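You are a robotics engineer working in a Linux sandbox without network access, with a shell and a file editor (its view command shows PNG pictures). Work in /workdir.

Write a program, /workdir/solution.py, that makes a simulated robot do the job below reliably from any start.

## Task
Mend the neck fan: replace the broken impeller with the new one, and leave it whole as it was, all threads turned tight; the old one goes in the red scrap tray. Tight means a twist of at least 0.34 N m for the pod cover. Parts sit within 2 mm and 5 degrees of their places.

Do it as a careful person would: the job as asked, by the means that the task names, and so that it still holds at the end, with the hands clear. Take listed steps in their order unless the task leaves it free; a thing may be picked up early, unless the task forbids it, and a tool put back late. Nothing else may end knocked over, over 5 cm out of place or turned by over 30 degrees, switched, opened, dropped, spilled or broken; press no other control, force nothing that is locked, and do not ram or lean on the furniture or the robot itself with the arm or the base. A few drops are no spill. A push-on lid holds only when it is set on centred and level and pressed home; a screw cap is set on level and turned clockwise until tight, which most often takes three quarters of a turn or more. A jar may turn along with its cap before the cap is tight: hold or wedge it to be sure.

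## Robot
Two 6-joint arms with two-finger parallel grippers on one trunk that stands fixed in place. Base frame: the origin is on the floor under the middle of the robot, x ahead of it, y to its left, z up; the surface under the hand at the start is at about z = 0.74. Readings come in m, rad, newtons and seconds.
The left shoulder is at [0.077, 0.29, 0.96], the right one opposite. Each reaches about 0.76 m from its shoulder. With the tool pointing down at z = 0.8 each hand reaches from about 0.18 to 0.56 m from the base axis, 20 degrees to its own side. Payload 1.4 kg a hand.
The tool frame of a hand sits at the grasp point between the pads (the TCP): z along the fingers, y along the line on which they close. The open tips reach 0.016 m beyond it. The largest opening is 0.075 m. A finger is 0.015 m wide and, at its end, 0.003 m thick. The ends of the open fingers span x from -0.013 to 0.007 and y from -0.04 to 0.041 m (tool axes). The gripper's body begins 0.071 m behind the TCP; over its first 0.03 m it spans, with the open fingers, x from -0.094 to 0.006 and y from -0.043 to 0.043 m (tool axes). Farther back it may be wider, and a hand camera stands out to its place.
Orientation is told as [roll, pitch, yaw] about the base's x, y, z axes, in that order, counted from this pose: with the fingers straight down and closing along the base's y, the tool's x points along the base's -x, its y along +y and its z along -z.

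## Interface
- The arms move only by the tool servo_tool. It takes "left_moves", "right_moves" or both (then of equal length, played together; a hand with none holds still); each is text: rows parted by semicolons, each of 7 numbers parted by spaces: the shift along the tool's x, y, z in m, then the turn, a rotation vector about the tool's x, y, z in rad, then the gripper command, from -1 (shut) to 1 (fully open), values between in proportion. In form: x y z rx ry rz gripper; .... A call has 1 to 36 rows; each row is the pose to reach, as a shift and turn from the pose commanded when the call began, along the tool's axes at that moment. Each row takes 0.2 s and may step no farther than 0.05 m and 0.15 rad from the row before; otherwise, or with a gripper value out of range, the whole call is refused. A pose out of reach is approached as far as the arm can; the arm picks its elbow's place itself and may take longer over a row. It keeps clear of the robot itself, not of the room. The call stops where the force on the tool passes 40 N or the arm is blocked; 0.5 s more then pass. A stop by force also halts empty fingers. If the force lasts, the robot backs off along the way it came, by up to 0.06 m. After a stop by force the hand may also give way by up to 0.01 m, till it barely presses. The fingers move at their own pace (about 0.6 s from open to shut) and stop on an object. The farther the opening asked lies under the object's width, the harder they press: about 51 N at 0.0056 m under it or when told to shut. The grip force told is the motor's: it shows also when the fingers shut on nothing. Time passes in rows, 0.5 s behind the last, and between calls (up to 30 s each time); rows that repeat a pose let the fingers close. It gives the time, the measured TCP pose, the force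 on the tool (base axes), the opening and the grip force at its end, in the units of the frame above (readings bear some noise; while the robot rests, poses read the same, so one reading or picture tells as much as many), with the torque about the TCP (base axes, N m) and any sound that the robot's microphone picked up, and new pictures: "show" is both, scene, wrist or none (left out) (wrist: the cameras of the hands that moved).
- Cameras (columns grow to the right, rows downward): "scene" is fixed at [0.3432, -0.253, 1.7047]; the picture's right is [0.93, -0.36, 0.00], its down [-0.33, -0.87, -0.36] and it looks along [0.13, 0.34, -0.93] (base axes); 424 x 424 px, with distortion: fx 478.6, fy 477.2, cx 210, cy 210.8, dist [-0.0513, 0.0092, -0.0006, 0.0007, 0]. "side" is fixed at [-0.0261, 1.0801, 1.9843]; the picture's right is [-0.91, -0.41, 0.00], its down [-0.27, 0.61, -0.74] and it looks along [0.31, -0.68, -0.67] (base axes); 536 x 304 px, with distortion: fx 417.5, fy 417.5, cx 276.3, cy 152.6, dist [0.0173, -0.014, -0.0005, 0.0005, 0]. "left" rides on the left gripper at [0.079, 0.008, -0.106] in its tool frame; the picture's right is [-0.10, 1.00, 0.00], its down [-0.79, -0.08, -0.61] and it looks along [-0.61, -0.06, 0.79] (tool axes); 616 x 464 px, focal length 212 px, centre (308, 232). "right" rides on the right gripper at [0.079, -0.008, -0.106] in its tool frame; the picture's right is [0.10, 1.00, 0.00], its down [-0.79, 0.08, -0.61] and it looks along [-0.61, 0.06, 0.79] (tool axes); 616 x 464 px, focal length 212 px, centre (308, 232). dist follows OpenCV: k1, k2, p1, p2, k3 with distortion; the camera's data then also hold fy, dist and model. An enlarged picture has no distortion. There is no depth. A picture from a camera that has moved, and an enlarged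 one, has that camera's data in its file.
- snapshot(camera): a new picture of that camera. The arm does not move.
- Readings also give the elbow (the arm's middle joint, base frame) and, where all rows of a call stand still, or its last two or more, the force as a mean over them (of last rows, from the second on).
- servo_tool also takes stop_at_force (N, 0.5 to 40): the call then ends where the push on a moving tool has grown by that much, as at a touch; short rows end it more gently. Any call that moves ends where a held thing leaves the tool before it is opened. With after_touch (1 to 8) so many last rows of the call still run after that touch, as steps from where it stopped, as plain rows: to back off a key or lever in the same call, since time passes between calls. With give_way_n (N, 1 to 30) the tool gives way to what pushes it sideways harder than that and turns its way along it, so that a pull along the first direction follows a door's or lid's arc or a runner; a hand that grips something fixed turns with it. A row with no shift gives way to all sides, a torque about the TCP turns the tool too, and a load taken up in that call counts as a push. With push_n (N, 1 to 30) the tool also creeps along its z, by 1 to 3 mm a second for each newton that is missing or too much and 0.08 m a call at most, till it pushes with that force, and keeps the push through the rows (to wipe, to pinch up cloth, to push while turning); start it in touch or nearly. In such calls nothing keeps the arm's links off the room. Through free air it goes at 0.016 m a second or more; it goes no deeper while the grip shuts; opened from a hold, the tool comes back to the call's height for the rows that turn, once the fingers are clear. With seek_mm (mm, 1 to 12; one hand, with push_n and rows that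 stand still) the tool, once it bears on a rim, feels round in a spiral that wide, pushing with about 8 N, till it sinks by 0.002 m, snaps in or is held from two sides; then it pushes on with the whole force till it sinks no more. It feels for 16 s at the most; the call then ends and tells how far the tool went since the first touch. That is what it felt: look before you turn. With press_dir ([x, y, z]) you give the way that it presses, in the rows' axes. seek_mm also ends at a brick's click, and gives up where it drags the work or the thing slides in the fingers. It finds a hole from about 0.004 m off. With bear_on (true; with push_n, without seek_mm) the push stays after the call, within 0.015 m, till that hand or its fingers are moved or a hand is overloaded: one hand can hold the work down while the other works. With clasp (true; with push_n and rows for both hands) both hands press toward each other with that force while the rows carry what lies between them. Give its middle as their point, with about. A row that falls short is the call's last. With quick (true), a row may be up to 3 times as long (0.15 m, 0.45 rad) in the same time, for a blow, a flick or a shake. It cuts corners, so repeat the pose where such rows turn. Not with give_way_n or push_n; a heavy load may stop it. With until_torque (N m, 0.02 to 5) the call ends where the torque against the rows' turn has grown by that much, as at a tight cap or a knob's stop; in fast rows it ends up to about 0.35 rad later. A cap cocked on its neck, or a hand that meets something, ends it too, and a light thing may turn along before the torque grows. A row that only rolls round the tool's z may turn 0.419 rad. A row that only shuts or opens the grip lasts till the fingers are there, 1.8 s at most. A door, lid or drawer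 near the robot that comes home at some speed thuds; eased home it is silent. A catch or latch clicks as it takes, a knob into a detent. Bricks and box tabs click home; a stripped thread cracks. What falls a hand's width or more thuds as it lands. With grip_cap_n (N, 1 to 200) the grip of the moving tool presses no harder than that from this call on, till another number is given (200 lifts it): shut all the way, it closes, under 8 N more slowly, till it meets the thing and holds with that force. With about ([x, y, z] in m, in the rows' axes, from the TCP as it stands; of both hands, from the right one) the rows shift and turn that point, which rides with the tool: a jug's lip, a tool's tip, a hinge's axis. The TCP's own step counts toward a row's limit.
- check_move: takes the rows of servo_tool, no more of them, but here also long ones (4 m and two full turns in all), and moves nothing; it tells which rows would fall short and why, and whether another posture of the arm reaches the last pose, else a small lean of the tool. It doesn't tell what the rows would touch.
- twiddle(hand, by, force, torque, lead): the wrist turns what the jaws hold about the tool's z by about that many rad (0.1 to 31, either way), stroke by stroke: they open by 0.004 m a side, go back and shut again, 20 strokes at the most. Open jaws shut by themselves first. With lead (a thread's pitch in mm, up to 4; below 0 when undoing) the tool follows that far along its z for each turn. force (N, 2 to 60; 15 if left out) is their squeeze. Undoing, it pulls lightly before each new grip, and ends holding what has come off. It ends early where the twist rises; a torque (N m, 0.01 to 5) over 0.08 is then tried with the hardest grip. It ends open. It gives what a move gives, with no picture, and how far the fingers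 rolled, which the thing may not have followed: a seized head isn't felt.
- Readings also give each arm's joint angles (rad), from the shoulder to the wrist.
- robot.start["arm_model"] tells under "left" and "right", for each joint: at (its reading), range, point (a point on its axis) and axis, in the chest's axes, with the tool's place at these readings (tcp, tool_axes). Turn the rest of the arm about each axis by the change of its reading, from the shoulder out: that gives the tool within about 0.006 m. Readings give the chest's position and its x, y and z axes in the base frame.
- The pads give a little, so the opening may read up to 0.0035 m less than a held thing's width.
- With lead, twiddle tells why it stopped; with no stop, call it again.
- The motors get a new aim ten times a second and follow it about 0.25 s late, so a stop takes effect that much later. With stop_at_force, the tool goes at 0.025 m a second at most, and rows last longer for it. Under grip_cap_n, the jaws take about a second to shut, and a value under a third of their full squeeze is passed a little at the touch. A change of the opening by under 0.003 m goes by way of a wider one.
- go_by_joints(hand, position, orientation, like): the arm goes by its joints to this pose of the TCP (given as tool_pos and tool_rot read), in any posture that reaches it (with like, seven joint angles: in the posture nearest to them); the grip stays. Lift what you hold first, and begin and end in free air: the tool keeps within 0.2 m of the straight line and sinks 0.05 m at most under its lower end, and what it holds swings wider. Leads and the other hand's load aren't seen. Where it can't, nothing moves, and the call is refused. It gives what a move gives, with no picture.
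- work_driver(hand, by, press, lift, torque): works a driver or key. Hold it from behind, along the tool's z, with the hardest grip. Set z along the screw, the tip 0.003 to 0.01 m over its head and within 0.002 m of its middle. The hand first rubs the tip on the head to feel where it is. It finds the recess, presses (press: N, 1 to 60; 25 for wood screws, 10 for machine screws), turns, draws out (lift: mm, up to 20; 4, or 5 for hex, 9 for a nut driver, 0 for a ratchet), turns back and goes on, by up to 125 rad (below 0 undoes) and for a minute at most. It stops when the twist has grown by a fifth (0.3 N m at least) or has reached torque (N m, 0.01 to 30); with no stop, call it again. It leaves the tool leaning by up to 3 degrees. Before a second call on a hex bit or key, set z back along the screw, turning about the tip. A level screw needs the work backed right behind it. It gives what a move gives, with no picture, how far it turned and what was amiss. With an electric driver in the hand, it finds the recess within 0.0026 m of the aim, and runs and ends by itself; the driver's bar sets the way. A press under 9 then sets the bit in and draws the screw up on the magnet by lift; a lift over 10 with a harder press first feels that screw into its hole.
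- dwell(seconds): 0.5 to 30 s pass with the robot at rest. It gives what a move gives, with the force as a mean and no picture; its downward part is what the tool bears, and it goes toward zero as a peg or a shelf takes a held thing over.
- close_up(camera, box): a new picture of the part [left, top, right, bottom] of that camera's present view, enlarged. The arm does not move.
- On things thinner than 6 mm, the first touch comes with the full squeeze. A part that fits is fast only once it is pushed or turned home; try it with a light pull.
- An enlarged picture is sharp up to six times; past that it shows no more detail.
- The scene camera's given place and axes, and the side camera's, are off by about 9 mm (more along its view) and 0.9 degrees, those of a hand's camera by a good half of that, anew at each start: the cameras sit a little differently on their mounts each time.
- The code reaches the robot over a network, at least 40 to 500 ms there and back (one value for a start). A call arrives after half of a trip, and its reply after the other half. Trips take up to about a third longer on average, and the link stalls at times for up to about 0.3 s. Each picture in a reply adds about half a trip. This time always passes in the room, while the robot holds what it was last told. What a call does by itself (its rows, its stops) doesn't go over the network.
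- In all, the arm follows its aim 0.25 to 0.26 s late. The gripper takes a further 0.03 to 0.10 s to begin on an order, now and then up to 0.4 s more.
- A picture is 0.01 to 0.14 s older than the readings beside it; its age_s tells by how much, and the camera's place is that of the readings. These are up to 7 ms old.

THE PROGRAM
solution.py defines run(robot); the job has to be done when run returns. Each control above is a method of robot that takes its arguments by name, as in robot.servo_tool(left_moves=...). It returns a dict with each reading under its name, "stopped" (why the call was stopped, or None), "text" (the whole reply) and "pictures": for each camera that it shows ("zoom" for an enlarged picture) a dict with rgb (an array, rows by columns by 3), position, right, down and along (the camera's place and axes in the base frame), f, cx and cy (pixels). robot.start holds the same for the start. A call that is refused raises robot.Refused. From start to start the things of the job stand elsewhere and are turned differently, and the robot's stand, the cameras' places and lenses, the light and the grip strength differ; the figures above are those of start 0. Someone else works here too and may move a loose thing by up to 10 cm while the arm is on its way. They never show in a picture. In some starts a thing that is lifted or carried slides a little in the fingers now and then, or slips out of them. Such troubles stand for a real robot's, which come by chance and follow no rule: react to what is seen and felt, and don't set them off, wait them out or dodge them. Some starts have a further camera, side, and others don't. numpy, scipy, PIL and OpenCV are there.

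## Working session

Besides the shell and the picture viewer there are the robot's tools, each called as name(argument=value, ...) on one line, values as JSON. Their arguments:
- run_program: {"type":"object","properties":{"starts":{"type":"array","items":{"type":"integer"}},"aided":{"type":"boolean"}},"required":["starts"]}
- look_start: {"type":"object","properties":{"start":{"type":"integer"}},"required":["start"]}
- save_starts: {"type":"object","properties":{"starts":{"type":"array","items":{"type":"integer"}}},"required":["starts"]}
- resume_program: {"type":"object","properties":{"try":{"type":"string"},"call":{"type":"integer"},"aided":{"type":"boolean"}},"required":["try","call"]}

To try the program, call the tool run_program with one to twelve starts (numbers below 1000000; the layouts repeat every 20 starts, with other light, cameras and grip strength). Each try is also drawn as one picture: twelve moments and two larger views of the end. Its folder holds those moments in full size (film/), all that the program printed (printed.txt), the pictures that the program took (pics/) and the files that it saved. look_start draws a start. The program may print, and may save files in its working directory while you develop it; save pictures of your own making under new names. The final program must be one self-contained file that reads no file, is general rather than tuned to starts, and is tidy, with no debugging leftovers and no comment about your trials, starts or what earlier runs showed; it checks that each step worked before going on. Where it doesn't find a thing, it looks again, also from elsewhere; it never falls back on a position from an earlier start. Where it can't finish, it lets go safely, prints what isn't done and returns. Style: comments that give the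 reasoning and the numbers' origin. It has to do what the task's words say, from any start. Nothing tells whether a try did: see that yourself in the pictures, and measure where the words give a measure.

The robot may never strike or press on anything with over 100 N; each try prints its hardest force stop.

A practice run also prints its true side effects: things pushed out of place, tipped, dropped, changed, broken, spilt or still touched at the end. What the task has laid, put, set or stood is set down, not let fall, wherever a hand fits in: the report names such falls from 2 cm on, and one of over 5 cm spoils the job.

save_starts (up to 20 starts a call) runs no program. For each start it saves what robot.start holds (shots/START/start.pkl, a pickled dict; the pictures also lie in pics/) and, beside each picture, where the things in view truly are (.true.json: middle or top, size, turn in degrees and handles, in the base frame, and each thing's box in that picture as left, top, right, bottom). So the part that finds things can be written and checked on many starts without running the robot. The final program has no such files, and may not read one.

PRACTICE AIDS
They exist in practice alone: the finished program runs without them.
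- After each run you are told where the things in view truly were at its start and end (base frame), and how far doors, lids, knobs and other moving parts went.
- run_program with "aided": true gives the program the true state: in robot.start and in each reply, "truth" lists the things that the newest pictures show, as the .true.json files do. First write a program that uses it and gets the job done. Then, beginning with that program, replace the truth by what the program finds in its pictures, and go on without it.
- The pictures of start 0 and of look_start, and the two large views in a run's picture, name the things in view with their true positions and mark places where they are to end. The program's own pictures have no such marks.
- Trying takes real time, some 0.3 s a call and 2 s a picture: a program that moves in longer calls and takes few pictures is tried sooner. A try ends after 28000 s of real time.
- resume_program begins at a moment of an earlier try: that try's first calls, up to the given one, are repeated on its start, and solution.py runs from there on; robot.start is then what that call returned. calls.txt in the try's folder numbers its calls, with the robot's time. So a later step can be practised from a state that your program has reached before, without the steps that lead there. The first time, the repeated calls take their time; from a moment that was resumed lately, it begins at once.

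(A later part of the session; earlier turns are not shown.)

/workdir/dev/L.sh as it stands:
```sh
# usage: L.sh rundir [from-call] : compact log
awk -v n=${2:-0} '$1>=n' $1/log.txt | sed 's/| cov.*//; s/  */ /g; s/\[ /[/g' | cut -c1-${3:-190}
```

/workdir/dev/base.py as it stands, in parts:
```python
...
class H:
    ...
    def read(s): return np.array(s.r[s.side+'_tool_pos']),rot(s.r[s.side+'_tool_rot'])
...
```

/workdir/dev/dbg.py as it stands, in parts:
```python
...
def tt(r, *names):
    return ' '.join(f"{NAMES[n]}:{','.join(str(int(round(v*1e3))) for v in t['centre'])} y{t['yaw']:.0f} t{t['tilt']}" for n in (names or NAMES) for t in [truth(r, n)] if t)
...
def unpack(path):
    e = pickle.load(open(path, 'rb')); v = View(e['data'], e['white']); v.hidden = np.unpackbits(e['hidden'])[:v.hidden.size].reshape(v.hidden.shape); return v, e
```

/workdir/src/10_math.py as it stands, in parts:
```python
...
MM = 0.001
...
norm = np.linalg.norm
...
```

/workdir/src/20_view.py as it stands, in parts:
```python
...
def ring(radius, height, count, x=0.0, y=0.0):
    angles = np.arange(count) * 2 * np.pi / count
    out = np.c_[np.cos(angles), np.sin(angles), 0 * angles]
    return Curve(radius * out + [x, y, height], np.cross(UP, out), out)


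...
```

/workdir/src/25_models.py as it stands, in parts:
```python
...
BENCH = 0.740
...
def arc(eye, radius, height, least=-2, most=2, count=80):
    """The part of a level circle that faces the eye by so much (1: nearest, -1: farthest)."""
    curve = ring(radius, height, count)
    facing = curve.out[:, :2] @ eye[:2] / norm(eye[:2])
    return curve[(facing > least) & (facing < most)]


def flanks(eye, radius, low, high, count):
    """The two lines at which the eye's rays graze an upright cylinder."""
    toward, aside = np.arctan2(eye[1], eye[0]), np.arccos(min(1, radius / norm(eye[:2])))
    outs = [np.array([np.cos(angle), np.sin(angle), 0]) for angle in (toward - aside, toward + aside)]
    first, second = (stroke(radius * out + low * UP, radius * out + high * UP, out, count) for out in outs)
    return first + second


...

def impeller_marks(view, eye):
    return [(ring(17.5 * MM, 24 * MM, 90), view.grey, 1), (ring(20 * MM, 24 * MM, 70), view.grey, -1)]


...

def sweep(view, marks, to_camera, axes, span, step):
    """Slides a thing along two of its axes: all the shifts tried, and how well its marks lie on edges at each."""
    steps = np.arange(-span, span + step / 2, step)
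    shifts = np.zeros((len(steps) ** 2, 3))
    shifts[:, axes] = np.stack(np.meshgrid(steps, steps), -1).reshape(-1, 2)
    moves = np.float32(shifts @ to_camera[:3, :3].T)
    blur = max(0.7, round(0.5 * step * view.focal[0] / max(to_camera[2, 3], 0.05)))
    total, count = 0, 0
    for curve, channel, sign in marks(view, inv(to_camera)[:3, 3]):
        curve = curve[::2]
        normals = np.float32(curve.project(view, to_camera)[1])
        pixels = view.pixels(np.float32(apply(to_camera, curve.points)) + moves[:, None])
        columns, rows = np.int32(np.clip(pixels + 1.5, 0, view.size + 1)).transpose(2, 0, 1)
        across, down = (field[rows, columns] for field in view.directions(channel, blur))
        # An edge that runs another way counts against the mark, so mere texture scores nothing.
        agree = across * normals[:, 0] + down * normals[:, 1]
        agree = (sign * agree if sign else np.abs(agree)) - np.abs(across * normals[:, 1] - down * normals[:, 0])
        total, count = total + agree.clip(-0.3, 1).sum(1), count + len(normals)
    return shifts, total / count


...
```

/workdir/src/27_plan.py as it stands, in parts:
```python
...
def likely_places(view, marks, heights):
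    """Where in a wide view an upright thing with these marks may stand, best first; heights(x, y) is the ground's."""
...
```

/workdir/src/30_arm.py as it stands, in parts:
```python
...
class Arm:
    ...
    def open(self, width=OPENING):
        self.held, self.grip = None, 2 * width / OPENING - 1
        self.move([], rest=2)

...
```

View /workdir/v/a.png

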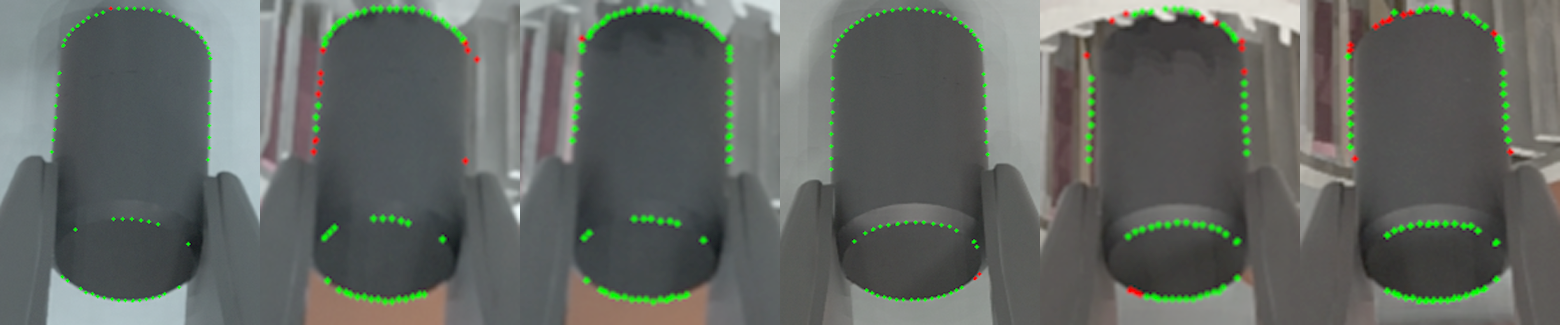

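```bash
cd /workdir; cat > dev/moves.py <<'E'
import sys,re
for run in sys.argv[1:]:
    last={}
    for l in open(run+'/log.txt'):
        for n,x,y,z in re.findall(r'(cov|knob|old|new|tray):(-?\d+),(-?\d+),(\d+)',l):
            p=(int(x),int(y),int(z)); w=l.split()
            if n in last and last[n][0][2]<758 and p[2]<758 and abs(p[0]-last[n][0][0])+abs(p[1]-last[n][0][1])>8: print(run[5:],n,last[n],'->',p,w[:2])
            last[n]=(p,w[:2])
E
python3 dev/moves.py runs/025*; for s in 7 8 1; do grep -E "CHECK|fetch" runs/025_start$s/log.txt | tr '\n' ';'; echo; done; sh dev/L.sh runs/025_start0 68 | head -8; grep -h " hold " runs/025*/log.txt | cut -c1-60
```

```text
025_start1 new ((312, -146, 752), ['90', 't143']) -> (383, -115, 752) ['100', 't163']
025_start1 new ((383, -115, 752), ['100', 't163']) -> (392, -110, 752) ['103', 't166']
025_start7 cov ((403, 15, 752), ['176', 't274']) -> (403, 88, 752) ['179', 't286']
025_start8 cov ((307, 143, 752), ['149', 't253']) -> (269, 71, 752) ['151', 't257']
30 t47 CHECKPOINT c0;71 t118 CHECKPOINT c1;98 t168 CHECKPOINT c2;119 t198 CHECKPOINT c3;119 t198 fetch new impeller left 20.0;147 t235 CHECKPOINT c4;147 t235 fetch knob right 20.0;176 t274 CHECKPOINT c5;
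31 t53 CHECKPOINT c0;59 t108 CHECKPOINT c1;82 t152 CHECKPOINT c2;102 t186 CHECKPOINT c3;102 t186 fetch new impeller left 20.0;126 t224 CHECKPOINT c4;126 t224 fetch knob left 20.0;149 t253 CHECKPOINT c5;
30 t46 CHECKPOINT c0;58 t94 CHECKPOINT c1;80 t131 CHECKPOINT c2;98 t159 CHECKPOINT c3;98 t159 fetch new impeller right 20.0;103 t166 fetch new impeller right 20.0;132 t200 CHECKPOINT c4;132 t200 fetch knob right 20.0;155 t227 CHECKPOINT c5;197 t284 CHECKPOINT c6;
68 t130 pod [443.28 52.08 768.19] [0.22 -0.36] [43, 28, 25, 43, 18, 16] 0.86 
68 t130 round [0.33 1.01 1.73]
69 t132 shut 0.0117 | F [0.9 1.3 1.5] Mz 0.03 w 0.0117 tcp [442.33 52.22 800.14] cmd-read [-0.71 -1.11 -1.37]
70 t135 ! left hand out of reach, approached as far as the arm can: row 12 (row 12: the arm would meet the other arm; short by 0.012 m and 0.017 rad)
74 t142 hold [-7.6 7.8 22.2] | F [-7.6 7.8 22.2] Mz -0.08 w 0.0001 tcp [442.51 158.69 806.34] cmd-read [0. 0. 0.]
75 t144 ! heard: pop
75 t144 pull True | F [1.5 0.7 -2.4] Mz -0.02 w 0.0117 tcp [443.54 52.8 808.94] cmd-read [-0.8 -0.4 2.14]
81 t156 grasp knob [-0.23 0.75] [-0.35 0.77 0.01] 1.0
74 t142 hold [-7.6  7.8 22.2] | F [-7.6  7.8 22.2] Mz -0.08 
69 t112 hold [-2.6  6.1 20.5] | F [-2.6  6.1 20.5] Mz -0.07 
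73 t128 hold [-8.6  6.4 21.6] | F [-8.6  6.4 21.6] Mz -0.04 
79 t139 hold [-7.1  3.9 21.9] | F [-7.1  3.9 21.9] Mz 0.03 w
87 t147 hold [-3.7  4.9 22. ] | F [-3.7  4.9 22. ] Mz -0.08 
71 t132 hold [-3.7  4.6 22.7] | F [-3.7  4.6 22.7] Mz -0.03 
```

```bash
cd /workdir; python3 - <<'E'
s=open('src/25_models.py').read()
a=s.index('def impeller_marks('); b=s.index('def sweep(')
s=s[:a]+'''def impeller_top_marks(view, eye):
    """The hand's shadow may make the top ring darker than what lies round it, so its rims have no sign."""
    return [(ring(17.5 * MM, 24 * MM, 70), view.grey, 0), (ring(20 * MM, 24 * MM, 60), view.grey, 0),
            (arc(eye, 20 * MM, 22.5 * MM, 0.3), view.grey, -1)]


def impeller_marks(view, eye):
    return impeller_top_marks(view, eye) + [(arc(eye, 20 * MM, 0, 0.3), view.grey, -1)]


def knob_marks(view, eye):
    # The far outline passes from the foot of the 1 mm chamfer to its top where the rays graze it.
    graze = -(eye[2] - 21 * MM) / norm(eye[:2])
    outline = (arc(eye, 6.5 * MM, 0, 0.1, count=60) + flanks(eye, 6.5 * MM, 0, 20 * MM, 14)
               + arc(eye, 6.5 * MM, 20 * MM, graze, 0, 60) + arc(eye, 5.5 * MM, 21 * MM, most=graze, count=60))
    return [(outline, view.warm, 1), (arc(eye, 5.5 * MM, 21 * MM, 0.3, count=50), view.warm, 0)]


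def knob_top_marks(view, eye):
    """On the shaft, the impeller hides the lower half of the knob."""
    return [(curve[curve.points[:, 2] > 13 * MM], channel, sign) for curve, channel, sign in knob_marks(view, eye)]


'''+s[b:]
open('src/25_models.py','w').write(s)
E
cat > dev/i6.py <<'E'
exec(open('dev/lib.py').read())
for f in sorted(glob.glob('runs/025*/d/*likely.pkl')):
    v,e=unpack(f); print(f[5:], ' '.join(tt({'truth':e['truth']},n) for n in ('new impeller','retaining knob','pod cover')))
    for m in (impeller_marks,impeller_top_marks)+((knob_marks,cover_marks) if '102' in f else ()):
        t=time.time(); L=likely_places(v,m,lambda x,y:BENCH); print('  ',m.__name__,[(round(float(s),2),*(p[:2]*1e3).round().astype(int).tolist()) for s,p in L[:4]],round(time.time()-t,1))
E
python3 dev/i6.py
```

```text
025_start0/d/030_likely.pkl new:411,-193,752 y-52 t0 knob:455,73,778 y-90 t0 cov:455,73,780 y-90 t0
   impeller_marks [(0.51, 402, -221), (0.31, 322, -307), (0.31, 468, 42), (0.29, 390, -380)] 1.6
   impeller_top_marks [(0.58, 402, -221), (0.36, 390, -380), (0.36, 606, -130), (0.36, 390, -380)] 1.4
025_start1/d/029_likely.pkl new:312,-146,752 y43 t0 knob:455,-27,778 y-90 t0 cov:455,-27,780 y-90 t0
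   impeller_marks [(0.67, 318, -139), (0.28, 475, 133), (0.27, 432, 385), (0.27, 463, -16)] 1.7
   impeller_top_marks [(0.71, 318, -139), (0.33, 437, 386), (0.33, 463, -16), (0.32, 467, 116)] 1.0
025_start1/d/102_likely.pkl new:392,-110,752 y43 t0 knob:434,-104,750 y-98 t0 cov:353,-48,752 y117 t0
   impeller_marks [(0.47, 394, -103), (0.37, 450, -25), (0.36, 450, -24), (0.31, 349, -49)] 1.2
   impeller_top_marks [(0.59, 396, -102), (0.42, 349, -49), (0.39, 449, -24), (0.38, 450, -24)] 1.0
   knob_marks [(0.65, 436, -97), (0.34, 242, -272), (0.3, 311, -431), (0.3, 349, -23)] 0.8
   cover_marks [(0.57, 355, -41), (0.46, 460, -18), (0.24, 389, -109), (0.21, 384, -404)] 0.9
025_start12/d/030_likely.pkl new:392,124,752 y127 t0 knob:505,73,778 y-90 t0 cov:505,73,780 y-90 t0
   impeller_marks [(0.43, 397, 113), (0.32, 463, -366), (0.29, 536, 53), (0.29, 389, -293)] 1.3
   impeller_top_marks [(0.47, 397, 113), (0.38, 462, -366), (0.37, 490, -276), (0.35, 616, -174)] 1.0
025_start16/d/033_likely.pkl new:453,-71,752 y-159 t0 knob:505,73,778 y-90 t0 cov:505,73,780 y-90 t0
   impeller_marks [(0.53, 443, -73), (0.31, 446, -352), (0.3, 374, -281), (0.29, 472, -264)] 1.3
   impeller_top_marks [(0.6, 443, -73), (0.39, 472, -264), (0.38, 444, -353), (0.35, 650, -97)] 1.0
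025_start7/d/029_likely.pkl new:428,100,752 y-150 t0 knob:505,23,778 y-90 t0 cov:505,23,780 y-90 t0
   impeller_marks [(0.45, 439, 85), (0.34, 542, 24), (0.28, 439, 90), (0.26, 540, 31)] 1.2
   impeller_top_marks [(0.6, 439, 85), (0.38, 545, 24), (0.37, 439, 90), (0.32, 565, -233)] 1.0
025_start8/d/030_likely.pkl new:379,2,752 y75 t0 knob:405,123,778 y-90 t0 cov:405,123,780 y-90 t0
   impeller_marks [(0.57, 382, 7), (0.3, 282, -223), (0.3, 430, 120), (0.29, 347, -293)] 1.3
   impeller_top_marks [(0.65, 382, 7), (0.36, 347, -294), (0.34, 382, -206), (0.33, 282, -223)] 1.0
```

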